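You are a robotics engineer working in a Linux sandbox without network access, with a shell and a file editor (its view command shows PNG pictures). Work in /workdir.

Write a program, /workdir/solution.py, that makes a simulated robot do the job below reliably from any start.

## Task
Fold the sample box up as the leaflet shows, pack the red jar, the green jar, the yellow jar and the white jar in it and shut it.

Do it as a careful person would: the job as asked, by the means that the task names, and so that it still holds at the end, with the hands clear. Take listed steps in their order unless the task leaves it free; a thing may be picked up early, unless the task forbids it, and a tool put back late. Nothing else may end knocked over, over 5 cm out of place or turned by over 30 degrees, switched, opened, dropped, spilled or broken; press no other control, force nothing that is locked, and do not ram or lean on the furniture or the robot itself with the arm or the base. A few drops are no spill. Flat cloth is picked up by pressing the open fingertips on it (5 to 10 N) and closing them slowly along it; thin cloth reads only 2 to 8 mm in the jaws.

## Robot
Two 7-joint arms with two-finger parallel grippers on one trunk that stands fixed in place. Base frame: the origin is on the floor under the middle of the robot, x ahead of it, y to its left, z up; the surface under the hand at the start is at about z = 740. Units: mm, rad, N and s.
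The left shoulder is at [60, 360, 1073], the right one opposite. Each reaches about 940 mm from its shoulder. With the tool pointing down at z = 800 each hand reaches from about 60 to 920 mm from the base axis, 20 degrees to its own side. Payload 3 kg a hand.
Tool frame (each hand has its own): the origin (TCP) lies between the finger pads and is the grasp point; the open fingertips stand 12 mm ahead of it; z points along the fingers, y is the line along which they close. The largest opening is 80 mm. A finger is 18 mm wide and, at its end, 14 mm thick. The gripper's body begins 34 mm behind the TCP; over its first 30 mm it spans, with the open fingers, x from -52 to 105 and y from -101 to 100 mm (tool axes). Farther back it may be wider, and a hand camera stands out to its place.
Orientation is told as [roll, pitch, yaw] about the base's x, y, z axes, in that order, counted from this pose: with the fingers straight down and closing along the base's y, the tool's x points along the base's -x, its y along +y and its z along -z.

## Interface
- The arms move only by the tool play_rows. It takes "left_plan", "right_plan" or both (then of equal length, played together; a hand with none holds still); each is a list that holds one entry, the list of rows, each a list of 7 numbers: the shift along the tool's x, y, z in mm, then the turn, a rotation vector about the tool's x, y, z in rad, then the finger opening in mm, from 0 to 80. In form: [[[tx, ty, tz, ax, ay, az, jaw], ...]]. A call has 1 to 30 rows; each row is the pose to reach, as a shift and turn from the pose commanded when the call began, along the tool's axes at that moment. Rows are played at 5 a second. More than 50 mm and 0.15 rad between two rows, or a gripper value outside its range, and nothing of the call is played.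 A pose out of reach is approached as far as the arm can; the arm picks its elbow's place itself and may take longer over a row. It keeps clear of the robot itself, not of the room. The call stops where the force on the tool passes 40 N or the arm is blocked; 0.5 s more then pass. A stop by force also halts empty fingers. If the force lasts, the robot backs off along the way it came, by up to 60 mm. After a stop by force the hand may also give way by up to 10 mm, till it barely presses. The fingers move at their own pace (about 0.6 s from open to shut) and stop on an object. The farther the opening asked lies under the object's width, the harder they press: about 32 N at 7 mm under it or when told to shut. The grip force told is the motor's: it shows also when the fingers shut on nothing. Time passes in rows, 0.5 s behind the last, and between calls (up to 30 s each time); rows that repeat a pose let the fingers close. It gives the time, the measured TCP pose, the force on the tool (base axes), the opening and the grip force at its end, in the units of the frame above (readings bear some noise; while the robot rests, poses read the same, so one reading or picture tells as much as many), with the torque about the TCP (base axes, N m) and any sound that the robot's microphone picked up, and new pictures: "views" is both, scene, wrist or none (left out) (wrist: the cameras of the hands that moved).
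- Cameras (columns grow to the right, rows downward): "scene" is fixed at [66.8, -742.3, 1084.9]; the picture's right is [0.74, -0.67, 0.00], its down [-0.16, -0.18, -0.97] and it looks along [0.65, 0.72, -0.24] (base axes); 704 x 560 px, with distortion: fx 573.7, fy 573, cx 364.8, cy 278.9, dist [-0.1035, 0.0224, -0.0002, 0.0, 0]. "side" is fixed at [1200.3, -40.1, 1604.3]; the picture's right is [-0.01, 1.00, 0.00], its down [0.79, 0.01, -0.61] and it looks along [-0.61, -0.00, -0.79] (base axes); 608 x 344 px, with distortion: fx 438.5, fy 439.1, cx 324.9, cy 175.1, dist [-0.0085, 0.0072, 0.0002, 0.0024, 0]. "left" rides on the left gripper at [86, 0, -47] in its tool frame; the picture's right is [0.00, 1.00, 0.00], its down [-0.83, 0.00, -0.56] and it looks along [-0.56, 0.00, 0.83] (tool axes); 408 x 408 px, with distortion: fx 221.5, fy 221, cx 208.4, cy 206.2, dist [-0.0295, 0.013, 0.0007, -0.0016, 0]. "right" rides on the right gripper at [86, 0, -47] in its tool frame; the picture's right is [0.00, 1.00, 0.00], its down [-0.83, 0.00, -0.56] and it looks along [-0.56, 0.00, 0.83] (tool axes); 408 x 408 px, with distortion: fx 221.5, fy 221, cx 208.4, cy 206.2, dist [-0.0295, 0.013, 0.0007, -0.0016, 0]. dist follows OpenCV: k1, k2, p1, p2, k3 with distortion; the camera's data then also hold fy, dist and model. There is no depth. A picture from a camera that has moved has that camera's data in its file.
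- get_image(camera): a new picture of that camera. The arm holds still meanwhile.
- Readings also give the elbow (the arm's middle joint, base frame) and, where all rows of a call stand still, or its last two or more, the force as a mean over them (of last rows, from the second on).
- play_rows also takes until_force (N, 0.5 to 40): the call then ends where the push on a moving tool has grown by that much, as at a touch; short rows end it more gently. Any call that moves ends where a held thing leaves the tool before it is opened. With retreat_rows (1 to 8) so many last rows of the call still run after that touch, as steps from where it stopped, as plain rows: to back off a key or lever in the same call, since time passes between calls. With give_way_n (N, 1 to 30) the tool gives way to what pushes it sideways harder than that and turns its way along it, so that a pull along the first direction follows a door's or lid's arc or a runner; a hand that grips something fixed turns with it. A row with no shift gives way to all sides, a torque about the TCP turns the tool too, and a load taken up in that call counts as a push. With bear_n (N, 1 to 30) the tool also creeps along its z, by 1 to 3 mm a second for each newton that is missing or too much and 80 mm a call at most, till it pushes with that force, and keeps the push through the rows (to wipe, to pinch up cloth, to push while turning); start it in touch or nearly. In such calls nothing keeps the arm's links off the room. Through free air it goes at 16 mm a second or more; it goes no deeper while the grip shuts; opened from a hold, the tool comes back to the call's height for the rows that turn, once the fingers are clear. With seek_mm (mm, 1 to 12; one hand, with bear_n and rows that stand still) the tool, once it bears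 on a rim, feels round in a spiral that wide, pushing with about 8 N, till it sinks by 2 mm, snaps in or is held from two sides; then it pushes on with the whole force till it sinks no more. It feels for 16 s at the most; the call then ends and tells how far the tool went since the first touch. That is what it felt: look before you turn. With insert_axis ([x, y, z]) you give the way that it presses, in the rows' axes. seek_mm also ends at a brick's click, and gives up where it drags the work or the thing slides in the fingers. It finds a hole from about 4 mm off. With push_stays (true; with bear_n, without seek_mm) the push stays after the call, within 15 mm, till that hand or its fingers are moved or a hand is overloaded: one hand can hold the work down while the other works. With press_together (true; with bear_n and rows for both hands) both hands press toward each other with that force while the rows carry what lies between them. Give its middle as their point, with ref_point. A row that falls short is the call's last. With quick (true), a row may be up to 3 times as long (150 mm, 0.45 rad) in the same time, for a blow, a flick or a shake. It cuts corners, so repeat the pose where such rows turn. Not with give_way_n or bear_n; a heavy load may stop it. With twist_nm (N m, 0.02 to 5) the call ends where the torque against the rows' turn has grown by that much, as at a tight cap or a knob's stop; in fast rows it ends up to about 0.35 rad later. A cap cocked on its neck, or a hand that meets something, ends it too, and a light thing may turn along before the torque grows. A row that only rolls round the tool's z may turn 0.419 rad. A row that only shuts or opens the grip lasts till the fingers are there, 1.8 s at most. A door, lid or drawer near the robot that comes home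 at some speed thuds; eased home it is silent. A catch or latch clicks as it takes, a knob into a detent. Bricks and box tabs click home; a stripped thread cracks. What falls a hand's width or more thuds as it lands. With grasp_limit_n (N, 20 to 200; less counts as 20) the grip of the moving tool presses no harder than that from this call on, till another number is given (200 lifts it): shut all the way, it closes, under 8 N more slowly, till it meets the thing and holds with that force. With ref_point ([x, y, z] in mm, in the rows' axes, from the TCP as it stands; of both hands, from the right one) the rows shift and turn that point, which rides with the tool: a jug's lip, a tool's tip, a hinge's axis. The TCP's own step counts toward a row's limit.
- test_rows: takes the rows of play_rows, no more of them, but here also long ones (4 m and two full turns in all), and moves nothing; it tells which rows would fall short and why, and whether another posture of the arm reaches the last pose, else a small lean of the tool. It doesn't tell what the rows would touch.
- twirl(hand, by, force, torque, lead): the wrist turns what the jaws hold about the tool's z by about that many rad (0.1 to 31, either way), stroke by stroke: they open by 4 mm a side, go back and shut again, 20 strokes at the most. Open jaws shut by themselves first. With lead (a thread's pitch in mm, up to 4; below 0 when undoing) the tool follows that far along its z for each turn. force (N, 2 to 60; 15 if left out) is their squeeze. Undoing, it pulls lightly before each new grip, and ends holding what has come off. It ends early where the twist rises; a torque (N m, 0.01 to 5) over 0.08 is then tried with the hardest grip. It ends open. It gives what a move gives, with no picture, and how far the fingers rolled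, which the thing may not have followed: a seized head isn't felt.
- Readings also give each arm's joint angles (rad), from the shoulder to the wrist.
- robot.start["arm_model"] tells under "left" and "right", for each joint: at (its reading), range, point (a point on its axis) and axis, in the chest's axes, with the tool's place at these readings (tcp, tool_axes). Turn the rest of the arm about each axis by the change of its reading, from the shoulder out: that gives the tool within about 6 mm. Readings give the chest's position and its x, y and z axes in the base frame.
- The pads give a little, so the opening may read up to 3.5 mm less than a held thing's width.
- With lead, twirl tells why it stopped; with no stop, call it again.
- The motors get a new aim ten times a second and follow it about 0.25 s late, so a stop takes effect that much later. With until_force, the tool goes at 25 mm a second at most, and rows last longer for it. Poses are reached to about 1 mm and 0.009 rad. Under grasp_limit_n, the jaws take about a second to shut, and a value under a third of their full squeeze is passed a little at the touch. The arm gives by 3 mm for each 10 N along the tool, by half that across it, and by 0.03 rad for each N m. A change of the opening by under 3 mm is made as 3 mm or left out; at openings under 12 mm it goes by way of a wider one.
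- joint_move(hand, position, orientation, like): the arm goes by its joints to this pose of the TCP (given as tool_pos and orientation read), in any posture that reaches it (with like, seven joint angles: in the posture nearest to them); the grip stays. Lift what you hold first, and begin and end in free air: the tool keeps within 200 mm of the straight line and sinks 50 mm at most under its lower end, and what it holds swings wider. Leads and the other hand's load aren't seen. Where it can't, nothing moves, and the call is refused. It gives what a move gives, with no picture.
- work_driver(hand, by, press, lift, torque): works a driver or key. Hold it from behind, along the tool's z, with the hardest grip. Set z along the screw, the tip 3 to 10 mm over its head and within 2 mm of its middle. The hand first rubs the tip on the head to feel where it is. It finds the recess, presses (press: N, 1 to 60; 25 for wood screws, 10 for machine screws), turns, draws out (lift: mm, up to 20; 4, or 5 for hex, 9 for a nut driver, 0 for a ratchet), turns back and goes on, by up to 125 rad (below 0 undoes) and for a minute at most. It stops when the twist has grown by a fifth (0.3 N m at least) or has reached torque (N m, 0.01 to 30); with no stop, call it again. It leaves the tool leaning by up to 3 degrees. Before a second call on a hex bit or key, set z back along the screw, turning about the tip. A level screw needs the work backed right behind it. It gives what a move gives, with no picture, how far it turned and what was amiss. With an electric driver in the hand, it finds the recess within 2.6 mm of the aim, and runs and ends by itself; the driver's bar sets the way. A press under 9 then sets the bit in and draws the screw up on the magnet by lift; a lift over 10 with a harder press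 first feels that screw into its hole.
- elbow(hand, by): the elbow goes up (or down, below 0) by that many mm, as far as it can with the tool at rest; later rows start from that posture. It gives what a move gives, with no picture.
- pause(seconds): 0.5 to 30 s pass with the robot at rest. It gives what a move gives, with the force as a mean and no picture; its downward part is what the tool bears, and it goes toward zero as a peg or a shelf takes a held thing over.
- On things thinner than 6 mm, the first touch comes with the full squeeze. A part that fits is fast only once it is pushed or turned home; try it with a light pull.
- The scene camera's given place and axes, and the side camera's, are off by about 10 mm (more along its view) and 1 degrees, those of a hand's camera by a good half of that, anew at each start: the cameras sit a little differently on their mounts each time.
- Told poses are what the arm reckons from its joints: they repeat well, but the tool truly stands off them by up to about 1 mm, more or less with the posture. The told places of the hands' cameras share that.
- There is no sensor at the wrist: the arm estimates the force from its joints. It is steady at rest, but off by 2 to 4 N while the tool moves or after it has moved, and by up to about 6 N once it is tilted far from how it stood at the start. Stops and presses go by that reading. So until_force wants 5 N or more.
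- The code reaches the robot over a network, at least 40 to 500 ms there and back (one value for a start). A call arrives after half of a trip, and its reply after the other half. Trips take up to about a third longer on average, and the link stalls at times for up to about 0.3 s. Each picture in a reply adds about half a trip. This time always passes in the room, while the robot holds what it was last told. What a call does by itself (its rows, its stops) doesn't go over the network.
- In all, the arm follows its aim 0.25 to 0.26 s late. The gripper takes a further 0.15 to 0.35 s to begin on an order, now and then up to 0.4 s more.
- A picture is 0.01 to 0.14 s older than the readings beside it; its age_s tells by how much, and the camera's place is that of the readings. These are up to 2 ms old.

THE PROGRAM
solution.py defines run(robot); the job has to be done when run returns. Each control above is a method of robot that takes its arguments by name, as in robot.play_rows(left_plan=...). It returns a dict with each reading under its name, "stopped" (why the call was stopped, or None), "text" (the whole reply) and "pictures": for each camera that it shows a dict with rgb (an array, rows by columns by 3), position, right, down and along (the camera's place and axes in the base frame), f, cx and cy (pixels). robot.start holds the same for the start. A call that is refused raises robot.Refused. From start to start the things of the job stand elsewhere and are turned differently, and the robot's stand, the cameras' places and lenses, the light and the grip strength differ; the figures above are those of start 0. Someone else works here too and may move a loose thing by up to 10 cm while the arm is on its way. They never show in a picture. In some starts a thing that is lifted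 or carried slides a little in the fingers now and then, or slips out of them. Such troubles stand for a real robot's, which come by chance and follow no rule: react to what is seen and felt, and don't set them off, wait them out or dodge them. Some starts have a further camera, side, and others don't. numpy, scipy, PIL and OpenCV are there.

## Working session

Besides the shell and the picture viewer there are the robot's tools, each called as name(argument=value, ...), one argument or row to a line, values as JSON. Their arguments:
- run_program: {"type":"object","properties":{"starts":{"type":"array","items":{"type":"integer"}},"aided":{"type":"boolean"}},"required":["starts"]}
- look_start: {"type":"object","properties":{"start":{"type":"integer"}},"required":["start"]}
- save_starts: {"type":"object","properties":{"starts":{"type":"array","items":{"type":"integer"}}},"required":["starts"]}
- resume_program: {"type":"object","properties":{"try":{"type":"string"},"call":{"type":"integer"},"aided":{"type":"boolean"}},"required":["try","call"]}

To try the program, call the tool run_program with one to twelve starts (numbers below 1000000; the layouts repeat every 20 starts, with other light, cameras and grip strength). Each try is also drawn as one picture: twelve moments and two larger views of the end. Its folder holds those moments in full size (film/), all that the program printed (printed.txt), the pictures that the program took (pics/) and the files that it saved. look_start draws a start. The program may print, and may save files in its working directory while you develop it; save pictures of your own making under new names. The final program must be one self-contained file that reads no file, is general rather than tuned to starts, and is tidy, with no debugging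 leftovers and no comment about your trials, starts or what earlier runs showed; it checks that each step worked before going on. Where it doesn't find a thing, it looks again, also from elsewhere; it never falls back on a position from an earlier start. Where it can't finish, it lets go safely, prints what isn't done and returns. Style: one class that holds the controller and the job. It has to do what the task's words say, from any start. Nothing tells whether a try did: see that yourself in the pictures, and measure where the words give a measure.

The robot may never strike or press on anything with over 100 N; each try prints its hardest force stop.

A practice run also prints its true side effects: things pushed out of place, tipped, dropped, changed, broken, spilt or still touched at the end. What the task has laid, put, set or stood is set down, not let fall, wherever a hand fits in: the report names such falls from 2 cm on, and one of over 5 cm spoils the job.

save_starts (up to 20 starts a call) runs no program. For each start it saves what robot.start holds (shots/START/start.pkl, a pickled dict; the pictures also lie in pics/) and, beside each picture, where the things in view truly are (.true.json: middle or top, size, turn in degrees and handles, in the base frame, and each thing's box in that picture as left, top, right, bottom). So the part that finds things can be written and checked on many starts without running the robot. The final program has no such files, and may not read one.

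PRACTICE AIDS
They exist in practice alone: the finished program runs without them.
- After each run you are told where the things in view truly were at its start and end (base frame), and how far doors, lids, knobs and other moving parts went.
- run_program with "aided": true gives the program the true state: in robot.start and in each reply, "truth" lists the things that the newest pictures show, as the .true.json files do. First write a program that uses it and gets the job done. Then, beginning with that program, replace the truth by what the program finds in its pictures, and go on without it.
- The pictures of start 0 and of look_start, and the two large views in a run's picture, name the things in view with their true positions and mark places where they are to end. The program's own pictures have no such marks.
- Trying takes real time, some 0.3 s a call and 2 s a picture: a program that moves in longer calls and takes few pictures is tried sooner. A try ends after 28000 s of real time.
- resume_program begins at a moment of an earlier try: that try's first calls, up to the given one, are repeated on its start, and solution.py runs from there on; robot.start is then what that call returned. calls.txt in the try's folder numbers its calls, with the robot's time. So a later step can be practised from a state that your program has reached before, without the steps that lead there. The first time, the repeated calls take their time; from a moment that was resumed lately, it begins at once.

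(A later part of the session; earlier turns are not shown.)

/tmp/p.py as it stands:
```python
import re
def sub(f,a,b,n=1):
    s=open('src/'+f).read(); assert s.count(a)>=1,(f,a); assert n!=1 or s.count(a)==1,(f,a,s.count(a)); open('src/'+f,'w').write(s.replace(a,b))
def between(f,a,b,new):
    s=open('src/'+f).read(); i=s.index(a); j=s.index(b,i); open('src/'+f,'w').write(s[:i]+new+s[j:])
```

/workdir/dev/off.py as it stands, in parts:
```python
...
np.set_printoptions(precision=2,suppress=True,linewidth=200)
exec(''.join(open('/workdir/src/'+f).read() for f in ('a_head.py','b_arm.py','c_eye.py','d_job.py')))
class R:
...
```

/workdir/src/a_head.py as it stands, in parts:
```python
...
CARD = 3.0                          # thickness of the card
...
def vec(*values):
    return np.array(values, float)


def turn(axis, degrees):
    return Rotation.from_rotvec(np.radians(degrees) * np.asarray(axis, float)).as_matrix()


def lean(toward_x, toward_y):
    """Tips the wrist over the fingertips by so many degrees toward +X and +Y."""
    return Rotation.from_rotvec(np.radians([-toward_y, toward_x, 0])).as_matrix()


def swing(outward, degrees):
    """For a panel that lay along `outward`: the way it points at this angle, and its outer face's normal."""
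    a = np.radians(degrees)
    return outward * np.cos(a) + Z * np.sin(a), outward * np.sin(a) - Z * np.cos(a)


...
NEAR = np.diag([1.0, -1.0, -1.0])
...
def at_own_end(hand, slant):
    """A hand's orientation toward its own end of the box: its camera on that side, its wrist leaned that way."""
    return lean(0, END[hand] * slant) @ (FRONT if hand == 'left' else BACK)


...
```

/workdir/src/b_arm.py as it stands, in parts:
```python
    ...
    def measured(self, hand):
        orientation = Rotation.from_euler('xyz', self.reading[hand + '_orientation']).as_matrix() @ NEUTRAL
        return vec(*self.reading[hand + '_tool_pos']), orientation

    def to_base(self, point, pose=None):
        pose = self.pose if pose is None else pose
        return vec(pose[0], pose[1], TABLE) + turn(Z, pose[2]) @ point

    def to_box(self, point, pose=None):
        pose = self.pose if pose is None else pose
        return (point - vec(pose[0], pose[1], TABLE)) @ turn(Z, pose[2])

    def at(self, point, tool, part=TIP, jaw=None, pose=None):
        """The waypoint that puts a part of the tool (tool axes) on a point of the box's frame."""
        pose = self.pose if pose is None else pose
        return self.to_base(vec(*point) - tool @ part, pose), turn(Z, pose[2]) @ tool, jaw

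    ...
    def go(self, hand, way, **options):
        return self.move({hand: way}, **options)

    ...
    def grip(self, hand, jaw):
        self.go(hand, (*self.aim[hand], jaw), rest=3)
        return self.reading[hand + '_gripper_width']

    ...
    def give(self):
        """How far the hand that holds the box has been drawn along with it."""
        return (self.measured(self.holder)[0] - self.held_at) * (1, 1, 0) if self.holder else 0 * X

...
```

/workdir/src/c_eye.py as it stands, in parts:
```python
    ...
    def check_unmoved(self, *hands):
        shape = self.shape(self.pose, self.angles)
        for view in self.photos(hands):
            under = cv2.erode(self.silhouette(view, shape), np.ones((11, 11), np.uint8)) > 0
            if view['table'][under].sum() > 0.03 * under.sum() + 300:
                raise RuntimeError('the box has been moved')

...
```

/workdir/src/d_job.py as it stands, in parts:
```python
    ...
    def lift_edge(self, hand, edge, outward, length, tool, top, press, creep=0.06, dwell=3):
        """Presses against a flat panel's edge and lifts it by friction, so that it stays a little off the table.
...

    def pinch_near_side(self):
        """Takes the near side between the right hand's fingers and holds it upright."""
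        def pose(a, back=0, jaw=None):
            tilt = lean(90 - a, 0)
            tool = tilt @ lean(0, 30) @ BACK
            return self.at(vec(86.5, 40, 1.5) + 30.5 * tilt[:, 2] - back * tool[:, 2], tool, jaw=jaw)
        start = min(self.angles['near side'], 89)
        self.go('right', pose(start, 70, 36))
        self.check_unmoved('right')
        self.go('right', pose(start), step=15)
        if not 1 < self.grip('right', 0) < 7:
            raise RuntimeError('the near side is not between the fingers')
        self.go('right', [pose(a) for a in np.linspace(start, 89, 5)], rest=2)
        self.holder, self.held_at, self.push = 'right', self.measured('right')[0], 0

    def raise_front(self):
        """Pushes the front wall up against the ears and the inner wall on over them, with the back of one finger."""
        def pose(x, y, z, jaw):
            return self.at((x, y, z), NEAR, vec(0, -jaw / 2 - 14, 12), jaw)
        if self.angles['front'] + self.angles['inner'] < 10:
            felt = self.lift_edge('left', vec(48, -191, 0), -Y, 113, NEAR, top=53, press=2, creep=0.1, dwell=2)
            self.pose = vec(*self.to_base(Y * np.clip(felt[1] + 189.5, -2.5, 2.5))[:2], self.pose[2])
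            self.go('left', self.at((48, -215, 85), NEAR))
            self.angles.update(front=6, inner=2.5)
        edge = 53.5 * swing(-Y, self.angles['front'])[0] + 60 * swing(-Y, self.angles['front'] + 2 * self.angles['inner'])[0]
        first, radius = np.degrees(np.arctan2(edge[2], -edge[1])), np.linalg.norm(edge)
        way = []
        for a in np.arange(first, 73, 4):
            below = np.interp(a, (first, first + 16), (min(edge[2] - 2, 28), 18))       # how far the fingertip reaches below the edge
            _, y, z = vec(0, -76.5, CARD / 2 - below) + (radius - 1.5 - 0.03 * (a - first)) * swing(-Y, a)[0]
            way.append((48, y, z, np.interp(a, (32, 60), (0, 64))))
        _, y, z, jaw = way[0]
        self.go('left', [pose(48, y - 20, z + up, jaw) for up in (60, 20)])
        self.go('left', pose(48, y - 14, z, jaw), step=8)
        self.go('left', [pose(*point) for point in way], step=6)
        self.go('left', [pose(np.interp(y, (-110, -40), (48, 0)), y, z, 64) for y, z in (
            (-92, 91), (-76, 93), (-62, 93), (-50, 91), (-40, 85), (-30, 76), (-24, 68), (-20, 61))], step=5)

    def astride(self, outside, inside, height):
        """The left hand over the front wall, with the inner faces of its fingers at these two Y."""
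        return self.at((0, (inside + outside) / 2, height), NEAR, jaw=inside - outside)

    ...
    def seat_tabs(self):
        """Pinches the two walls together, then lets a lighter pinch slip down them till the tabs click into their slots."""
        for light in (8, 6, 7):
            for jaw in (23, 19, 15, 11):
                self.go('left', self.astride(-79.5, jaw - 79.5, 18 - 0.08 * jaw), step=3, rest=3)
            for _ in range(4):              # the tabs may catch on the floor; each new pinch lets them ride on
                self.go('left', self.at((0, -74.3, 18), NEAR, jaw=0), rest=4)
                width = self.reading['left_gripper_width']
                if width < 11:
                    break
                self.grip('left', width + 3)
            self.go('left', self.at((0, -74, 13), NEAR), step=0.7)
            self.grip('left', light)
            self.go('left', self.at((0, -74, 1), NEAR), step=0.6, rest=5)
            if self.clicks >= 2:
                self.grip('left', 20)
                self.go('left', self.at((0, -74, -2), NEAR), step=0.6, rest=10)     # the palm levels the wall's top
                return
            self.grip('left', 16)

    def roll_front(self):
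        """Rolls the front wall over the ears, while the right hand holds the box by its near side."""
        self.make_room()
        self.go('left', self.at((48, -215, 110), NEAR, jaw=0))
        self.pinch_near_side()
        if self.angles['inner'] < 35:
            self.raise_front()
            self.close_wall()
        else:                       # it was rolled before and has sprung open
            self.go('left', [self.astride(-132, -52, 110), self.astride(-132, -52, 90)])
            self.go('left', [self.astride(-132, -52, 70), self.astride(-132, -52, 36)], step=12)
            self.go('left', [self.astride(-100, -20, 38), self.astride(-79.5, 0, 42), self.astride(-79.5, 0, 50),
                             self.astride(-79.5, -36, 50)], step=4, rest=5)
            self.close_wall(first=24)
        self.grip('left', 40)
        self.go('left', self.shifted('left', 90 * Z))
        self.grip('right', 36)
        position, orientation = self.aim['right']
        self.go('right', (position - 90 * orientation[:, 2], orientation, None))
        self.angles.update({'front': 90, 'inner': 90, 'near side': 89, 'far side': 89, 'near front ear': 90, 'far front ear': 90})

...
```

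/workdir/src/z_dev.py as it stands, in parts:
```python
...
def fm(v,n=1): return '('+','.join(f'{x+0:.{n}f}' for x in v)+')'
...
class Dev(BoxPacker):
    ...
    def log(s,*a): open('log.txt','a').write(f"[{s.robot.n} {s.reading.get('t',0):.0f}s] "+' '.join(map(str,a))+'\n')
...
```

```bash
cd /workdir; dev/S 064 | grep -v '^ *$' | sed -E 's/fs=7[0-9] ns=7[0-9] [nf][bf]e=[0-9]+; //g' | cut -c1-520; dev/G 064 40
```

```text
## 064_start45 qmin 0.75 err [0. 0. 0.] max [0 0 0]
    q0.86 (590,-43,177) edge 352 jars r(526,192) g(536,295) y(402,87) w(441,188) >(520,-178,180) ns=31; >(473,-178,180) >(473,-182,180) fs=36; >(481,-184,180) fs=79; >(520,-185,180) ns=77; nbe=87; nfe=84; fbe=84; ffe=81; *click, click* >(474,-151,180) fw=93; >(520,-117,180) nw=89; fla=68; red green yellow white bac=85 lid=91; END 523 1101s
## 064_start46 qmin 0.87 err [0. 0. 0.] max [0 0 0]
    q0.99 (576,-138,210) edge 400 jars r(683,313) g(657,215) y(526,194) w(664,143) >(520,-138,180) >(520,-140,180) ns=35; fs=32; fs=78; ns=78; nbe=87; nfe=87; fbe=87; ffe=84; fs=75 ns=79 fro=13 inn=14; 
  [255] AGAIN roll the front wall over the ears 1: fs=75 ns=79 fro=13 inn=13; 
  [308] AGAIN roll the front wall over the ears 2: fs=75 ns=79 fro=14 inn=13; 
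  [361] AGAIN roll the front wall over the ears 3: fs=75 ns=79 fro=14 inn=13; 
  [414] AGAIN roll the front wall over the ears 4: fs=75 ns=79 fro=13 inn=13; END 467 955s
## 064_start47 qmin 0.79 err [0. 0. 0.] max [0 0 0]
    q0.91 (680,-232,165) edge 452 jars r(592,46) g(516,-64) y(527,127) w(697,47) red green white >(567,-130,180) ns=-1; 
  [107] AGAIN lift the near side 1: >(567,-130,180) ns=30; fs=35; fs=79; 
  [208] stop play<rise<perch<look stopped in row 2 (right hand): the force on the tool passed its limit at 40 N (the r
    ns=79; 
  [208] TROUBLE a hand ran into something
    ns=75; nbe=81; nfe=78; fbe=84; ffe=81; *click, click* >(567,-75,180) fw=92; nw=91; fla=70; red green yellow white bac=86 lid=90; END 553 1045s
## 064_start48 qmin 0.96 err [0. 0. 0.] max [0 0 0]
    q0.98 (532,-39,148) edge 352 jars r(455,312) g(608,278) y(459,221) w(384,246) >(520,-55,180) >(520,-55,180) ns=33; >(489,-56,180) fs=33; fs=79; >(520,-57,180) ns=77; nbe=87; nfe=87; fbe=84; ffe=87; *click, click* >(498,-60,180) fw=92; nw=90; fla=72; red green yellow white bac=85 lid=90; END 494 1074s
## 064_start49 qmin 0.96 err [0. 0. 0.] max [0 0 0]
  [4] TEXT play<perch<survey<survey ['right hand : row 10 (row 10: joint 4 at its end (1 is at the shoulder); short 
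  [5] TEXT play<perch<survey<survey ['right hand : row 1 (row 1: joint 4 at its end (1 is at the shoulder); short by
    q0.99 (494,-160,162) edge 352 jars r(476,134) g(585,95) y(412,55) >(514,-210,180) ns=33; >(461,-210,180) >(461,-212,180) fs=33; >(469,-213,180) fs=78; >(520,-205,180) ns=78; nbe=87; nfe=84; fbe=84; ffe=84; *click, click* >(462,-159,180) fw=93; >(520,-117,180) nw=89; fla=71; red green yellow white bac=85 lid=90; END 515 1059s
## 064_start50 qmin 0.75 err [0. 0. 0.] max [0 0 0]
    q0.86 (579,-129,192) edge 448 jars r(632,222) g(644,160) y(660,300) w(518,234) >(563,-129,180) ns=31; >(549,-131,180) fs=1; 
  [92] AGAIN lift the far side 1: fs=30; fs=78; ns=78; nbe=87; nfe=90; fbe=87; ffe=87; *click, click* >(563,-79,180) fw=3; 
  [311] AGAIN fold the far wing 1: fw=91; nw=92; fla=76; red green yellow white bac=85 lid=90; END 523 1000s
064_start45 lift near side 35(6,5)@46 q0.4/0.4; roll front wall over ears 9(8,8)@254 q0.1/0.5; fold far wing 30(6,5)@310 q0.4/0.5; fold near wing 39(8,8)@351 q0.4/0.3; fold flap 28(8,8)@372 q0.4/0.0
064_start46 lift near side 36(6,5)@56 q0.4/0.5; roll front wall over ears 6(8,8)@217 q0.1/0.3; roll front wall over ears 1 8(8,8)@270 q0.1/0.3; roll front wall over ears 2 8(8,8)@323 q0.1/0.4; roll front wall over ears 3 9(8,8)@376 q0.1/0.4; roll front wall over ears 4 9(8,8)@428 q0.1/0.5
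064_start47 roll front wall over ears 9(8,8)@305 q0.1/0.9; fold far wing 31(6,5)@364 q0.4/0.3; fold near wing 28(5,5)@379 q0.4/0.4; fold flap 28(8,8)@413 q0.4/-0.1
064_start48 roll front wall over ears 5(8,8)@250 q0.1/0.6; fold far wing 36(6,5)@303 q0.4/0.5; fold near wing 35(6,5)@331 q0.4/0.3; fold flap 29(8,8)@353 q0.4/0.0
064_start49 lift near side 37(7,5)@44 q0.3/0.4; roll front wall over ears 8(8,8)@255 q-0.0/0.6; fold far wing 31(6,5)@310 q0.3/0.6; fold near wing 36(7,8)@330 q0.4/0.6; fold flap 27(8,8)@372 q0.4/0.1
064_start50 lift near side 39(6,5)@46 q0.4/0.4; roll front wall over ears 6(8,8)@246 q0.1/0.9; fold far wing 38(7,8)@283 q0.4/0.7; fold far wing 1 40(8,8)@333 q0.4/0.7; fold near wing 37(5,5)@364 q0.5/1.0; fold flap 29(8,8)@383 q0.4/0.0
```

```bash
cd /workdir; sed -n '196,234p' runs/064_start46/trace.txt | cut -c1-175 | sed 's/play_rows play<//; s/stopped in row/S/; s/: the force on the tool//'; sed -n '205,210p' runs/064_start47/trace.txt | cut -c1-175
```

```text
196 379.8 pinch_near_side<roll_front L(47.2,-214.9,122.0)F(1,-3,-0)w0q0.1 R(111.9,80.9,99.9)F(-3,1,-1)w36q0.3  
197 None get_image photos<check_unmoved<pinch_near_side<roll_front<a   
198 381.7 pinch_near_side<roll_front L(47.4,-214.7,122.1)F(1,-2,-0)w0q0.1 R(96.0,45.9,41.2)F(-2,1,-0)w36q0.3  
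199 383.6 grip<pinch_near_side L(47.3,-214.8,122.0)F(1,-3,-0)w0q0.1 R(96.3,45.8,40.7)F(-3,1,-1)w3q0.3  
200 385.7 pinch_near_side<roll_front L(47.3,-214.8,122.1)F(1,-3,-0)w0q0.1 R(86.7,46.1,42.9)F(-3,0,-1)w3q0.3  
201 387.1 settle<find_edge L(46.8,-212.5,32.9)F(-0,-4,1)w0q0.1 R(86.7,46.2,42.9)F(-3,0,-0)w3q0.3  
202 388.8 settle<find_edge L(47.9,-213.0,13.3)F(1,-2,2)w0q0.1 R(86.7,46.1,42.9)F(-3,0,-0)w3q0.3  
203 389.7 find_edge<lift_edge L(47.8,-213.1,13.5)F(1,-2,2)w0q0.1 R(86.7,46.1,42.9)F(-3,-0,-0)w3q0.3  
204 393.1 touch<find_edge L(47.1,-199.4,13.1)F(1,-8,2)w0q0.1 R(86.7,48.6,42.9)F(-3,6,-0)w3q0.3  
205 394.2 lift_edge<raise_front L(47.4,-198.3,12.9)F(0,-11,1)w0q0.1 R(86.6,49.4,43.0)F(-2,8,0)w3q0.3  
206 400.5 lift_edge<raise_front L(48.3,-147.6,97.5)F(0,-2,1)w0q0.1 R(86.8,46.3,42.9)F(-3,2,-1)w3q0.3  
207 401.7 lift_edge<raise_front L(48.0,-169.6,102.2)F(2,-3,0)w0q0.1 R(86.8,46.3,42.9)F(-3,2,-1)w3q0.3  
208 402.8 raise_front<roll_front L(48.6,-215.4,97.7)F(1,-1,1)w0q0.1 R(86.7,43.7,42.8)F(-3,2,-1)w3q0.3  
209 404.1 raise_front<roll_front L(48.4,-221.4,35.4)F(-0,-2,1)w0q0.1 R(86.8,43.6,43.0)F(-3,1,-0)w3q0.3  
210 405.3 raise_front<roll_front L(47.6,-215.3,15.8)F(0,-3,2)w0q0.1 R(86.8,43.6,42.9)F(-4,1,-1)w3q0.3  
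211 411.8 raise_front<roll_front L(48.6,-155.4,100.9)F(1,-4,0)w64q0.1 R(86.8,43.9,42.9)F(-2,3,-2)w3q0.3  
212 417.9 raise_front<roll_front L(0.1,-65.7,72.7)F(2,-2,0)w64q0.1 R(86.7,43.6,42.9)F(-3,1,-0)w3q0.3  
213 419.5 close_wall<roll_front L(-0.3,-66.9,64.9)F(1,-2,1)w61q0.1 R(86.7,43.6,42.9)F(-3,1,-0)w3q0.3  
214 421.0 close_wall<roll_front L(-0.2,-66.9,59.1)F(1,-2,-1)w61q0.1 R(86.7,43.6,42.9)F(-3,1,-0)w3q0.3  
215 422.6 close_wall<roll_front L(0.6,-62.6,53.4)F(1,-2,1)w53q0.1 R(86.7,43.7,42.9)F(-3,1,-0)w3q0.3  
216 424.3 close_wall<roll_front L(0.6,-58.6,47.6)F(-0,-2,1)w42q0.1 R(86.7,43.6,42.9)F(-3,1,-0)w3q0.3  
217 425.8 close_wall<roll_front L(-0.1,-59.1,42.0)F(1,-1,1)w39q0.1 R(86.7,43.6,42.9)F(-3,1,-0)w3q0.3  
218 427.2 close_wall<roll_front L(-0.2,-61.2,37.0)F(2,-1,0)w36q0.1 R(86.7,43.6,42.9)F(-3,1,0)w3q0.3  
219 428.7 close_wall<roll_front L(0.5,-63.0,31.4)F(1,-1,0)w33q0.1 R(86.7,43.6,42.9)F(-3,1,0)w3q0.3  
220 430.2 close_wall<roll_front L(0.1,-65.9,27.8)F(-0,-2,2)w27q0.1 R(86.7,43.7,42.9)F(-3,1,-0)w3q0.3  
221 431.6 seat_tabs<close_wall L(0.5,-67.9,27.9)F(0,-2,3)w23q0.1 R(86.7,43.6,42.9)F(-3,1,-0)w3q0.3  
222 433.1 seat_tabs<close_wall L(0.4,-69.4,29.0)F(1,-1,1)w19q0.1 R(86.7,43.6,42.9)F(-3,1,-0)w3q0.3  
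223 434.6 seat_tabs<close_wall L(0.8,-71.7,28.8)F(0,-2,-0)w15q0.1 R(86.7,43.7,42.9)F(-3,1,-0)w3q0.3  
224 436.0 seat_tabs<close_wall L(0.5,-73.3,29.0)F(0,-0,-0)w11q0.1 R(86.7,43.6,42.9)F(-3,1,0)w3q0.3  
225 438.1 seat_tabs<close_wall L(0.2,-73.6,30.0)F(0,-1,1)w0q0.1 R(86.7,43.6,42.9)F(-4,1,-0)w3q0.3  
226 440.4 seat_tabs<close_wall L(-0.1,-73.6,24.7)F(1,-2,2)w0q0.1 R(86.7,43.6,42.9)F(-4,1,-0)w3q0.3  
227 442.2 grip<seat_tabs L(-0.1,-73.6,24.8)F(1,-2,2)w8q0.1 R(86.7,43.6,42.9)F(-3,1,-0)w3q0.3  
228 448.1 seat_tabs<close_wall L(0.0,-73.5,15.2)F(3,-3,5)w8q0.1 R(86.7,43.6,42.7)F(-3,1,-1)w3q0.3  
229 450.8 grip<seat_tabs L(0.1,-73.4,16.9)F(2,-2,3)w16q0.1 R(86.6,43.3,42.6)F(-3,-0,-1)w3q0.3  
230 453.3 seat_tabs<close_wall L(0.5,-68.0,28.2)F(0,-2,-2)w23q0.1 R(86.7,43.6,42.9)F(-3,1,-1)w3q0.3  
231 454.7 seat_tabs<close_wall L(0.7,-69.2,29.0)F(1,-3,-1)w19q0.1 R(86.7,43.6,42.9)F(-3,0,-1)w3q0.3  
232 456.2 seat_tabs<close_wall L(0.1,-71.9,28.8)F(2,-2,0)w15q0.1 R(86.7,43.6,42.9)F(-3,1,-1)w3q0.3  
233 457.7 seat_tabs<close_wall L(0.1,-73.5,29.6)F(1,-2,-0)w11q0.1 R(86.7,43.6,42.9)F(-3,1,-1)w3q0.3  
234 459.5 seat_tabs<close_wall L(0.1,-73.5,29.6)F(1,-2,-0)w0q0.1 R(86.7,43.6,42.9)F(-3,1,-1)w3q0.3  
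205 360.9 pause wait<bend<stand_side<a<succeeds L(69.6,-2.4,44.9)F(4,0,-1)w0q0.3 R(-2.8,162.7,16.9)F(2,-3,22)w80q0.5  
206 362.7 play_rows play<bend<stand_side L(124.0,-2.3,48.1)F(0,0,-2)w0q0.3 R(-2.8,162.7,16.9)F(2,-3,22)w80q0.5  
207 363.7 play_rows play<bend<stand_side L(131.0,-2.0,93.2)F(-2,1,-2)w0q0.3 R(-2.8,162.7,16.9)F(2,-2,23)w80q0.5  
208 364.6 play_rows play<rise<perch<look L(130.6,-2.3,97.1)F(2,1,-1)w0q0.3 R(-1.9,162.8,17.7)F(-1,-0,-2)w80q0.5 stopped in row 2 (right hand): the force on the tool passed its
209 366.3 play_rows play<let_go<let_go L(131.0,-8.4,150.7)F(-0,0,-2)w0q0.3 R(-2.3,162.8,17.3)F(-1,-0,-2)w80q0.5  
210 368.1 play_rows play<let_go<let_go L(131.0,-8.7,150.6)F(-0,0,-1)w0q0.3 R(-2.2,176.6,70.2)F(-1,-1,-2)w80q0.5  
```

View /workdir/runs/064_start46/film.png

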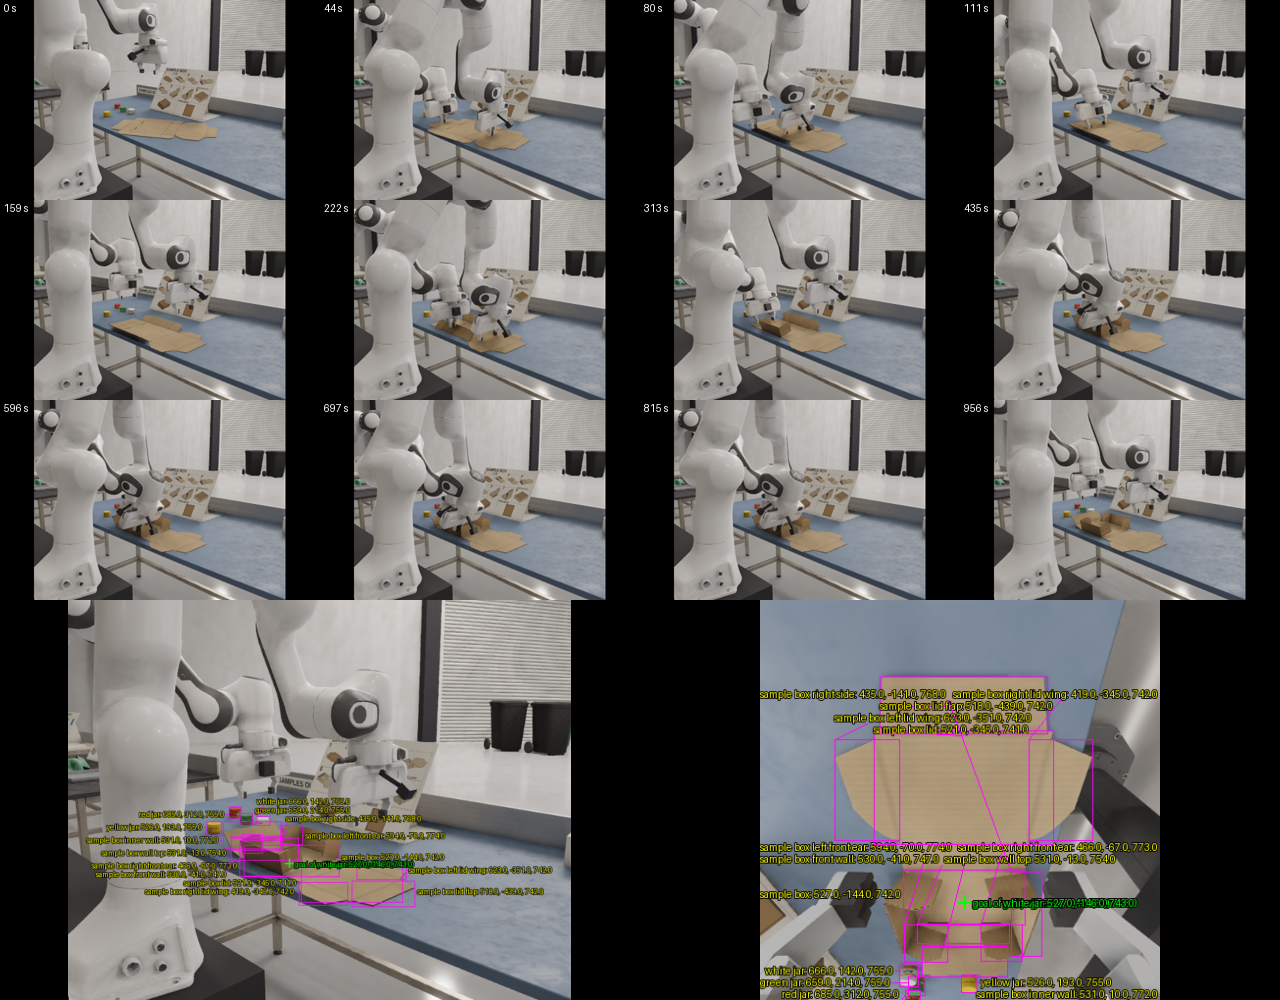

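```bash
cd /workdir; ls runs/064_start46/state_1[89]* runs/064_start46/state_2*; cat > /tmp/exp_roll.txt <<'E'
def pose(x,y,z,jaw): return s.at((x,y,z),NEAR,vec(0,-jaw/2-14,12),jaw)
def t(tag):
    s.robot.get_image(camera='scene'); T=s.T
    f,tp,i=[T.get('sample box '+n,{}).get('now',0) for n in ('front wall','wall top','inner wall')]
    e=vec(0,-76.5,1.5)+53.5*swing(-Y,f)[0]+6.5*swing(-Y,f+tp)[0]+54*swing(-Y,f+tp+i)[0]
    tip=s.to_box(s.measured('left')[0])+NEAR@vec(0,-s.reading['left_gripper_width']/2-14,12)
    s.log('T',tag,f,tp,i,'edge',fm(e[1:],0),'tip',fm(tip[1:],0),'F',fm((np.array(s.reading['left_wrist_force'])@turn(Z,s.pose[2]))[1:],0),'give',fm(s.give()[:2]),'tilt',T.get('sample box',{}).get('tilt'))
s.go('left', s.at((48,-215,110),NEAR,jaw=0)); s.pinch_near_side()
felt=s.lift_edge('left',vec(48,-191,0),-Y,113,NEAR,top=53,press=2,creep=0.1,dwell=2)
s.log('felt',fm(felt))
s.pose=vec(*s.to_base(Y*np.clip(felt[1]+189.5,-2.5,2.5))[:2],s.pose[2])
s.go('left',s.at((48,-215,85),NEAR)); s.angles.update(front=6,inner=2.5); t('lifted')
edge=53.5*swing(-Y,6)[0]+60*swing(-Y,11)[0]
first,radius=np.degrees(np.arctan2(edge[2],-edge[1])),np.linalg.norm(edge); way=[]
for a in np.arange(first,73,4):
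    below=np.interp(a,(first,first+16),(min(edge[2]-2,28),18))
    _,y,z=vec(0,-76.5,CARD/2-below)+(radius-1.5-0.03*(a-first))*swing(-Y,a)[0]; way.append((48,y,z,np.interp(a,(32,60),(0,64))))
_,y,z,jaw=way[0]
s.go('left',[pose(48,y-20,z+up,jaw) for up in (60,20)]); s.go('left',pose(48,y-14,z,jaw),step=8); t('ready')
for k in range(0,len(way),2): s.go('left',[pose(*p) for p in way[max(k-1,0):k+1]],step=6); t(k)
for y,z in ((-92,91),(-76,93),(-62,93)): s.go('left',pose(np.interp(y,(-110,-40),(48,0)),y,z,64),step=5); t(y)
E
dev/x $(ls runs/064_start46/state_19* | tail -1) < /tmp/exp_roll.txt
```

```text
runs/064_start46/state_194.pkl
runs/064_start46/state_255.pkl
```

resume_program(
  try="064_start46",
  call=194,
  aided=true,
)

```text
start 46: the program ran to its end; ended at 426 s after 42 calls; force stops 0; side effects: sample box inner is still touched; sample box right side is still touched; picture: runs/065_start46/film.png
truly, at the start (base frame, mm): sample box middle [577.0, -138.0, 741.0], turned -151.0 degrees; red jar middle [685.0, 312.0, 755.0], turned 26.0 degrees; sample box inside top [577.0, -140.0, 743.0], turned -151.0 degrees; green jar middle [659.0, 214.0, 755.0], turned -39.0 degrees; yellow jar middle [526.0, 193.0, 755.0], turned -99.0 degrees; white jar middle [666.0, 142.0, 755.0], turned 10.0 degrees; sample box right side middle [478.0, -194.0, 741.0], turned to -0.0 degrees (shut 90.0, open 0.0); sample box right back ear middle [528.0, -283.0, 741.0], turned to 0.0 degrees (shut 90.0, open 0.0); sample box right front ear middle [428.0, -105.0, 741.0], turned to -0.0 degrees (shut 90.0, open 0.0); sample box back wall middle [627.0, -228.0, 741.0], turned to -0.0 degrees (shut 90.0, open 0.0); sample box front wall middle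 [526.0, -48.0, 741.0], turned to -0.0 degrees (shut 90.0, open 0.0); sample box wall top middle [511.0, -22.0, 741.0], turned to -0.0 degrees (shut 90.0, open 0.0); sample box right lid wing middle [588.0, -367.0, 741.0], turned to 0.0 degrees (shut 90.0, open 0.0); sample box inner wall middle [497.0, 3.0, 741.0], turned to -0.0 degrees (shut 90.0, open 0.0); sample box left side middle [675.0, -83.0, 741.0], turned to -0.0 degrees (shut 90.0, open 0.0); sample box lid middle [675.0, -314.0, 741.0], turned to 0.0 degrees (shut 90.0, open 0.0)
truly, at the end (base frame, mm): sample box middle [527.0, -149.0, 742.0], turned 176.0 degrees; red jar middle [685.0, 312.0, 755.0], turned 26.0 degrees; sample box inside top [527.0, -151.0, 743.0], turned 176.0 degrees; green jar middle [659.0, 214.0, 755.0], turned -39.0 degrees; yellow jar middle [526.0, 193.0, 755.0], turned -99.0 degrees; white jar middle [666.0, 142.0, 755.0], turned 10.0 degrees; sample box right back ear middle [465.0, -219.0, 770.0], turned to 88.6 degrees (shut 90.0, open 0.0); sample box right side middle [440.0, -144.0, 769.0], turned to 88.4 degrees (shut 90.0, open 0.0); sample box inner wall middle [532.0, -84.0, 826.0], turned to 4.1 degrees (shut 90.0, open 0.0); sample box wall top middle [532.0, -74.0, 798.0], turned to 17.4 degrees (shut 90.0, open 0.0); sample box front wall middle [532.0, -73.0, 768.0], turned to 90.0 degrees (shut 90.0, open 0.0); sample box right front ear middle [474.0, -72.0, 769.0], turned to 89.6 degrees (shut 90.0, open 0.0); sample box back wall middle [521.0, -252.0, 742.0], turned to -0.4 degrees (shut 90.0, open 0.0); sample box left front ear middle [597.0, -81.0, 774.0], turned to 92.3 degrees (shut 90.0, open 0.0); sample box left back ear middle [587.0, -228.0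, 775.0], turned to 86.5 degrees (shut 90.0, open 0.0); sample box right lid wing middle [413.0, -347.0, 742.0], turned to 0.2 degrees (shut 90.0, open 0.0)
truly, parts that move: sample box right side turns from 90 (shut) to 0 (open) degrees: -0 at the start, -0 to 133.3 on the way, 88.4 at the end; sample box right back ear turns from 90 (shut) to 0 (open) degrees: 0 at the start, 0 to 151 on the way, 88.6 at the end; sample box right front ear turns from 90 (shut) to 0 (open) degrees: -0 at the start, -0 to 146 on the way, 89.6 at the end; sample box back wall turns from 90 (shut) to 0 (open) degrees: -0 at the start, -0.8 to 0.2 on the way, -0.4 at the end; sample box front wall turns from 90 (shut) to 0 (open) degrees: -0 at the start, -0.5 to 90 on the way, 90 at the end; sample box wall top turns from 90 (shut) to 0 (open) degrees: -0 at the start, -0.3 to 27.8 on the way, 17.4 at the end; sample box right lid wing turns from 90 (shut) to 0 (open) degrees: 0 at the start, 0 to 0.2 on the way, 0.2 at the end; sample box inner wall turns from 90 (shut) to 0 (open) degrees: -0 at the start, -1 to 14.2 on the way, 4.1 at the end
```

```bash
cd /workdir; cut -d']' -f2 runs/065_*/log.txt
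```

```text
 felt (47.8,-188.4,1.0)
 T lifted 11.0 6.4 -1.0 edge (-187,29) tip (-201,85) F (-4,1) give (0.0,0.0) tilt 0
 T ready 11.0 6.4 -1.0 edge (-187,29) tip (-201,3) F (-3,2) give (0.0,0.0) tilt 0
 T 0 10.6 7.6 -0.2 edge (-187,30) tip (-190,4) F (-6,2) give (0.0,-2.1) tilt 0
 T 2 14.5 11.3 2.7 edge (-182,43) tip (-185,17) F (-6,1) give (0.0,-1.7) tilt 0
 T 4 20.4 12.9 3.9 edge (-175,56) tip (-179,30) F (-6,2) give (0.0,-1.0) tilt 0
 T 6 26.8 14.7 5.2 edge (-166,69) tip (-171,43) F (-3,0) give (0.1,-0.4) tilt 0
 T 8 25.1 19.3 9.2 edge (-162,72) tip (-162,57) F (-5,-0) give (0.1,-1.0) tilt 0
 T 10 30.8 22.5 10.9 edge (-150,83) tip (-150,67) F (-7,2) give (0.0,-0.8) tilt 0
 T 12 36.1 27.1 11.9 edge (-137,91) tip (-138,76) F (-6,2) give (0.0,-0.5) tilt 0
 T 14 44.6 27.2 11.5 edge (-123,99) tip (-124,84) F (-5,3) give (-0.1,-0.5) tilt 0
 T 16 52.9 27.8 11.4 edge (-108,105) tip (-110,89) F (-5,1) give (0.0,-0.5) tilt 0
 T -92 67.5 23.2 7.9 edge (-89,111) tip (-92,91) F (-4,1) give (0.3,-0.3) tilt 0
 T -76 80.6 18.9 5.0 edge (-71,113) tip (-77,93) F (-3,2) give (0.2,-0.3) tilt 0
 T -62 90.0 17.4 4.1 edge (-55,111) tip (-62,93) F (-4,0) give (0.2,-0.4) tilt 0
 end
```

```bash
cd /workdir; cat > /tmp/e3.py <<'E'
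import sys; sys.path.insert(0,'/tmp')
from p import *
between('d_job.py',"    def raise_front(self):","    def astride", '''    def raise_front(self):
        """Pushes the front wall up against the ears and the inner wall on over them, with the back of one finger."""
        def slant(y, z):
            """The finger leans back, so that it gets under the wall instead of buckling it, but not onto a jar."""
            return min(0.45 * z, np.interp(y, (-100, -45), (28, 0)))

        def pose(y, z, back=0, up=0):
            x, jaw = np.interp(y, (-110, -40), (48, 0)), np.interp(y, (-160, -110), (0, 64))
            return self.at((x, y - back, z + up), lean(0, -slant(y, z)) @ NEAR, vec(0, -jaw / 2 - 14, 12), jaw)
        if self.angles['front'] + self.angles['inner'] < 10:
            felt = self.lift_edge('left', vec(48, -191, 0), -Y, 113, NEAR, top=53, press=2, creep=0.1, dwell=2)
            self.pose = vec(*self.to_base(Y * np.clip(felt[1] + 189.5, -2.5, 2.5))[:2], self.pose[2])
            self.go('left', self.at((48, -215, 85), NEAR))
            self.angles.update(front=6, inner=2.5)
        edge = 53.5 * swing(-Y, self.angles['front'])[0] + 60 * swing(-Y, self.angles['front'] + 2 * self.angles['inner'])[0]
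        way = []
        for a in np.arange(min(np.degrees(np.arctan2(edge[2], -edge[1])), 40), 41, 4):
            point = vec(0, -76.5, CARD / 2) + (np.linalg.norm(edge) - 1.5) * swing(-Y, a)[0]
            way.append((point - min(point[2] - 3.5, 16) * swing(-Y, 90 - slant(point[1], point[2] - 15))[0])[1:])
        way += [(-140, 67), (-120, 72), (-100, 77), (-80, 84), (-62, 90), (-50, 90), (-40, 85), (-30, 76), (-24, 68), (-20, 61)]
        self.go('left', [pose(*way[0], 20, up) for up in (60, 20)])
        self.go('left', pose(*way[0], 16), step=8)
        self.go('left', [pose(*point) for point in way], step=6)

''')
sub('d_job.py','''                width = self.reading['left_gripper_width']
                if width < 11:''','''                width = self.reading['left_gripper_width']
                if width < 4:
                    raise RuntimeError('the rolled wall is not between the fingers')
                if width < 11:''')
E
python3 /tmp/e3.py; cat > /tmp/exp_roll.txt <<'E'
def t(tag):
    s.robot.get_image(camera='scene'); T=s.T
    f,tp,i=[T.get('sample box '+n,{}).get('now',0) for n in ('front wall','wall top','inner wall')]
    e=vec(0,-76.5,1.5)+53.5*swing(-Y,f)[0]+6.5*swing(-Y,f+tp)[0]+54*swing(-Y,f+tp+i)[0]
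    p,r=s.measured('left'); tip=s.to_box(p+r@vec(0,-s.reading['left_gripper_width']/2-14,12))
    s.log('T',tag,f,tp,i,'edge',fm(e[1:],0),'tip',fm(tip[1:],0),'F',fm((np.array(s.reading['left_wrist_force'])@turn(Z,s.pose[2]))[1:],0),'give',fm(s.give()[:2]))
go=s.go
def stepwise(hand,way,**o):
    if isinstance(way,list) and o.get('step')==6 and len(way)>10:
        t('ready')
        for k in range(0,len(way),2): go(hand,way[k:k+2],**o); t(k)
    else: return go(hand,way,**o)
s.go=stepwise
s.roll_front(); t('end'); s.log('clicks',s.clicks)
E
dev/x runs/064_start46/state_255.pkl < /tmp/exp_roll.txt
```

```text
(no output)
```

resume_program(
  try="064_start46",
  call=255,
  aided=true,
)

```text
start 46: the program crashed; ended at 554 s after 36 calls; force stops 0; side effects: sample box right side is still touched; picture: runs/066_start46/film.png
truly, at the start (base frame, mm): sample box middle [577.0, -138.0, 741.0], turned -151.0 degrees; red jar middle [685.0, 312.0, 755.0], turned 26.0 degrees; sample box inside top [577.0, -140.0, 743.0], turned -151.0 degrees; green jar middle [659.0, 214.0, 755.0], turned -39.0 degrees; yellow jar middle [526.0, 193.0, 755.0], turned -99.0 degrees; white jar middle [666.0, 142.0, 755.0], turned 10.0 degrees; sample box right side middle [478.0, -194.0, 741.0], turned to -0.0 degrees (shut 90.0, open 0.0); sample box right back ear middle [528.0, -283.0, 741.0], turned to 0.0 degrees (shut 90.0, open 0.0); sample box right front ear middle [428.0, -105.0, 741.0], turned to -0.0 degrees (shut 90.0, open 0.0); sample box back wall middle [627.0, -228.0, 741.0], turned to -0.0 degrees (shut 90.0, open 0.0); sample box front wall middle [526.0, -48.0, 741.0], turned to -0.0 degrees (shut 90.0, open 0.0); sample box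 wall top middle [511.0, -22.0, 741.0], turned to -0.0 degrees (shut 90.0, open 0.0); sample box right lid wing middle [588.0, -367.0, 741.0], turned to 0.0 degrees (shut 90.0, open 0.0); sample box inner wall middle [497.0, 3.0, 741.0], turned to -0.0 degrees (shut 90.0, open 0.0); sample box left side middle [675.0, -83.0, 741.0], turned to -0.0 degrees (shut 90.0, open 0.0); sample box lid middle [675.0, -314.0, 741.0], turned to 0.0 degrees (shut 90.0, open 0.0)
truly, at the end (base frame, mm): sample box middle [526.0, -145.0, 742.0], turned 178.0 degrees; red jar middle [685.0, 312.0, 755.0], turned 26.0 degrees; sample box inside top [526.0, -146.0, 743.0], turned 178.0 degrees; yellow jar middle [526.0, 193.0, 755.0], turned -99.0 degrees; sample box front wall middle [530.0, -43.0, 750.0], turned to 17.6 degrees (shut 90.0, open 0.0); sample box right back ear middle [466.0, -216.0, 769.0], turned to 88.5 degrees (shut 90.0, open 0.0); sample box right side middle [439.0, -141.0, 769.0], turned to 89.0 degrees (shut 90.0, open 0.0); sample box wall top middle [531.0, -15.0, 760.0], turned to 29.0 degrees (shut 90.0, open 0.0); sample box right front ear middle [471.0, -67.0, 769.0], turned to 85.7 degrees (shut 90.0, open 0.0); sample box left front ear middle [594.0, -71.0, 775.0], turned to 84.7 degrees (shut 90.0, open 0.0); sample box inner wall middle [532.0, 4.0, 783.0], turned to 3.5 degrees (shut 90.0, open 0.0); sample box back wall middle [522.0, -248.0, 742.0], turned to -0.1 degrees (shut 90.0, open 0.0); sample box left side middle [619.0, -148.0, 767.0], turned to 75.6 degrees (shut 90.0, open 0.0); sample box left back ear middle [588.0, -222.0, 775.0], turned to 86.3 degrees (shut 90.0, open 0.0); sample box right lid wing middle [416.0, -345.0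, 742.0], turned to 0.2 degrees (shut 90.0, open 0.0); sample box lid middle [518.0, -346.0, 742.0], turned to 0.1 degrees (shut 90.0, open 0.0)
truly, parts that move: sample box right side turns from 90 (shut) to 0 (open) degrees: -0 at the start, -0 to 89 on the way, 89 at the end; sample box right back ear turns from 90 (shut) to 0 (open) degrees: 0 at the start, 0 to 88.6 on the way, 88.5 at the end; sample box right front ear turns from 90 (shut) to 0 (open) degrees: -0 at the start, -0 to 85.8 on the way, 85.7 at the end; sample box back wall turns from 90 (shut) to 0 (open) degrees: -0 at the start, -0.9 to 0.1 on the way, -0.1 at the end; sample box front wall turns from 90 (shut) to 0 (open) degrees: -0 at the start, -0.3 to 49 on the way, 17.6 at the end; sample box wall top turns from 90 (shut) to 0 (open) degrees: -0 at the start, -0.3 to 64.5 on the way, 29 at the end; sample box right lid wing turns from 90 (shut) to 0 (open) degrees: 0 at the start, 0 to 0.2 on the way, 0.2 at the end; sample box inner wall turns from 90 (shut) to 0 (open) degrees: -0 at the start, -1.6 to 14.7 on the way, 3.5 at the end
Traceback (most recent call last):
  File "solution.py", line 1409, in run
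    d.run(); d.log('end')
    ~~~~~^^
  File "solution.py", line 1429, in experiment
    s.roll_front(); t('end'); s.log('clicks',s.clicks)
    ~~~~~~~~~~~~^^
  File "solution.py", line 978, in roll_front
    self.close_wall()
    ~~~~~~~~~~~~~~~^^
  File "solution.py", line 947, in close_wall
    self.seat_tabs()
    ~~~~~~~~~~~~~~^^
  File "solution.py", line 958, in seat_tabs
    raise RuntimeError('the rolled wall is not between the fingers')
RuntimeError: the rolled wall is not between the fingers
```

```bash
cd /workdir; cut -d']' -f2 runs/066_*/log.txt | cut -c1-150
```

```text
 T ready 10.1 27.6 3.0 edge (-175,50) tip (-184,37) F (-4,1) give (0.1,0.0)
 T 0 13.6 29.9 4.7 edge (-169,59) tip (-164,44) F (-4,-0) give (0.1,0.0)
 T 2 18.7 33.9 6.2 edge (-159,70) tip (-154,56) F (-4,-1) give (0.1,-0.1)
 T 4 29.5 54.2 11.2 edge (-119,88) tip (-121,73) F (-7,2) give (0.1,-0.3)
 T 6 49.0 64.5 12.7 edge (-77,91) tip (-81,85) F (-5,2) give (0.7,-0.9)
 T 8 24.3 33.8 4.8 edge (-153,77) tip (-51,90) F (-3,2) give (-0.4,0.2)
 T 10 24.3 33.8 4.8 edge (-153,77) tip (-30,76) F (-4,2) give (-0.3,0.1)
 T 12 24.2 33.8 4.8 edge (-153,77) tip (-20,61) F (-2,1) give (-0.3,0.2)
```

```bash
cd /workdir; cat > /tmp/e4.py <<'E'
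import sys; sys.path.insert(0,'/tmp')
from p import *
between('d_job.py',"    def pinch_near_side(self):","    def raise_front", '''    def astride_near_side(self, angle, back=0, jaw=None):
        tilt = lean(90 - angle, 0)
        tool = tilt @ at_own_end('right', 30)
        return self.at(vec(86.5, 40, 1.5) + 30.5 * tilt[:, 2] - back * tool[:, 2], tool, jaw=jaw)

    def tilt_near_side(self, angle):
        """Brings the near side, which the right hand has between its fingers, to this angle and holds the box by it."""
        self.go('right', [self.astride_near_side(a) for a in np.linspace(self.angles['near side'], angle, 5)], rest=2)
        self.angles['near side'] = angle
        self.holder, self.held_at, self.push = 'right', self.measured('right')[0], 0

    def pinch_near_side(self):
        self.go('right', self.astride_near_side(self.angles['near side'], 70, 36))
        self.check_unmoved('right')
        self.go('right', self.astride_near_side(self.angles['near side']), step=15)
        if not 1 < self.grip('right', 0) < 7:
            raise RuntimeError('the near side is not between the fingers')

''')
sub('d_job.py','''        if self.angles['front'] + self.angles['inner'] < 10:
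            felt''','''        self.tilt_near_side(74)         # this lifts its ear's corner out of the front wall's way
        if self.angles['front'] + self.angles['inner'] < 10:
            felt''')
sub('d_job.py','''        way += [(-140, 67), (-120, 72), (-100, 77), (-80, 84), (-62, 90), (-50, 90), (-40, 85), (-30, 76), (-24, 68), (-20, 61)]
''','')
sub('d_job.py','''        self.go('left', [pose(*point) for point in way], step=6)
''','''        self.go('left', [pose(*point) for point in way + [(-140, 67), (-120, 72), (-100, 77), (-80, 84), (-62, 90)]], step=6)
        self.tilt_near_side(89)
        self.go('left', [pose(*point) for point in ((-50, 90), (-40, 85), (-30, 76), (-24, 68), (-20, 61))], step=5)
''')
sub('d_job.py','''        else:                       # it was rolled before and has sprung open
''','''        else:                       # it was rolled before and has sprung open
            self.tilt_near_side(89)
''')
E
python3 /tmp/e4.py; sed -i "s/and len(way)>10/and len(way)>5/; s/'F',fm/'ears',*[T.get('sample box '+n,{}).get('now') for n in ('right front ear','left front ear','left side')],'F',fm/" /tmp/exp_roll.txt; dev/x runs/064_start46/state_255.pkl < /tmp/exp_roll.txt
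```

```text
(no output)
```

resume_program(
  try="064_start46",
  call=255,
  aided=true,
)

```text
start 46: the program crashed; ended at 555 s after 34 calls; force stops 0; side effects: sample box right side is still touched; sample box inner is still touched; picture: runs/067_start46/film.png
truly, at the start (base frame, mm): sample box middle [577.0, -138.0, 741.0], turned -151.0 degrees; red jar middle [685.0, 312.0, 755.0], turned 26.0 degrees; sample box inside top [577.0, -140.0, 743.0], turned -151.0 degrees; green jar middle [659.0, 214.0, 755.0], turned -39.0 degrees; yellow jar middle [526.0, 193.0, 755.0], turned -99.0 degrees; white jar middle [666.0, 142.0, 755.0], turned 10.0 degrees; sample box right side middle [478.0, -194.0, 741.0], turned to -0.0 degrees (shut 90.0, open 0.0); sample box right back ear middle [528.0, -283.0, 741.0], turned to 0.0 degrees (shut 90.0, open 0.0); sample box right front ear middle [428.0, -105.0, 741.0], turned to -0.0 degrees (shut 90.0, open 0.0); sample box back wall middle [627.0, -228.0, 741.0], turned to -0.0 degrees (shut 90.0, open 0.0); sample box front wall middle [526.0, -48.0, 741.0], turned to -0.0 degrees (shut 90.0, open 0.0); sample box wall top middle [511.0, -22.0, 741.0], turned to -0.0 degrees (shut 90.0, open 0.0); sample box right lid wing middle [588.0, -367.0, 741.0], turned to 0.0 degrees (shut 90.0, open 0.0); sample box inner wall middle [497.0, 3.0, 741.0], turned to -0.0 degrees (shut 90.0, open 0.0); sample box left side middle [675.0, -83.0, 741.0], turned to -0.0 degrees (shut 90.0, open 0.0); sample box lid middle [675.0, -314.0, 741.0], turned to 0.0 degrees (shut 90.0, open 0.0)
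truly, at the end (base frame, mm): sample box middle [526.0, -145.0, 742.0], turned 178.0 degrees; red jar middle [685.0, 312.0, 755.0], turned 26.0 degrees; sample box inside top [526.0, -147.0, 743.0], turned 178.0 degrees; yellow jar middle [526.0, 193.0, 755.0], turned -99.0 degrees; sample box front wall middle [530.0, -44.0, 751.0], turned to 19.9 degrees (shut 90.0, open 0.0); sample box right back ear middle [465.0, -217.0, 769.0], turned to 88.5 degrees (shut 90.0, open 0.0); sample box right side middle [439.0, -142.0, 768.0], turned to 88.9 degrees (shut 90.0, open 0.0); sample box wall top middle [532.0, -17.0, 762.0], turned to 27.2 degrees (shut 90.0, open 0.0); sample box right front ear middle [472.0, -68.0, 769.0], turned to 85.7 degrees (shut 90.0, open 0.0); sample box left front ear middle [594.0, -72.0, 774.0], turned to 84.6 degrees (shut 90.0, open 0.0); sample box inner wall middle [532.0, 2.0, 785.0], turned to 3.0 degrees (shut 90.0, open 0.0); sample box back wall middle [522.0, -249.0, 742.0], turned to -0.1 degrees (shut 90.0, open 0.0); sample box left side middle [619.0, -149.0, 767.0], turned to 75.6 degrees (shut 90.0, open 0.0); sample box left back ear middle [587.0, -223.0, 775.0], turned to 86.3 degrees (shut 90.0, open 0.0); sample box right lid wing middle [415.0, -345.0, 742.0], turned to 0.2 degrees (shut 90.0, open 0.0); sample box lid middle [517.0, -346.0, 742.0], turned to 0.0 degrees (shut 90.0, open 0.0)
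truly, parts that move: sample box right side turns from 90 (shut) to 0 (open) degrees: -0 at the start, -0 to 88.9 on the way, 88.9 at the end; sample box right back ear turns from 90 (shut) to 0 (open) degrees: 0 at the start, 0 to 88.5 on the way, 88.5 at the end; sample box right front ear turns from 90 (shut) to 0 (open) degrees: -0 at the start, -0 to 86.3 on the way, 85.7 at the end; sample box back wall turns from 90 (shut) to 0 (open) degrees: -0 at the start, -0.3 to -0 on the way, -0.1 at the end; sample box front wall turns from 90 (shut) to 0 (open) degrees: -0 at the start, -0 to 58.4 on the way, 19.9 at the end; sample box wall top turns from 90 (shut) to 0 (open) degrees: -0 at the start, -0 to 65.3 on the way, 27.2 at the end; sample box right lid wing turns from 90 (shut) to 0 (open) degrees: 0 at the start, 0 to 0.2 on the way, 0.2 at the end; sample box inner wall turns from 90 (shut) to 0 (open) degrees: -0 at the start, -0 to 13 on the way, 3 at the end
Traceback (most recent call last):
  File "solution.py", line 1415, in run
    d.run(); d.log('end')
    ~~~~~^^
  File "solution.py", line 1435, in experiment
    s.roll_front(); t('end'); s.log('clicks',s.clicks)
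    ~~~~~~~~~~~~^^
  File "solution.py", line 983, in roll_front
    self.close_wall()
    ~~~~~~~~~~~~~~~^^
  File "solution.py", line 952, in close_wall
    self.seat_tabs()
    ~~~~~~~~~~~~~~^^
  File "solution.py", line 963, in seat_tabs
    raise RuntimeError('the rolled wall is not between the fingers')
RuntimeError: the rolled wall is not between the fingers
```

```bash
cd /workdir; cut -d']' -f2 runs/067_*/log.txt | cut -c1-150
```

```text
 T ready 10.1 27.6 3.0 edge (-175,50) tip (-184,38) ears 85.6 84.8 None F (-4,1) give (0.0,0.1)
 T 0 13.4 30.2 4.8 edge (-169,59) tip (-164,45) ears 85.6 84.8 None F (-4,-1) give (0.0,0.0)
 T 2 18.4 34.3 6.3 edge (-159,70) tip (-154,56) ears 85.6 84.8 None F (-3,-1) give (0.0,0.0)
 T 4 28.3 55.6 11.6 edge (-119,87) tip (-121,73) ears 85.6 84.8 None F (-6,3) give (-0.2,-0.5)
 T 6 48.1 65.3 13.0 edge (-78,91) tip (-81,84) ears 85.6 84.8 None F (-5,1) give (0.9,-0.5)
 T 8 58.2 63.2 12.2 edge (-64,92) tip (-63,90) ears 85.5 84.7 75.6 F (-5,1) give (0.9,-0.3)
```

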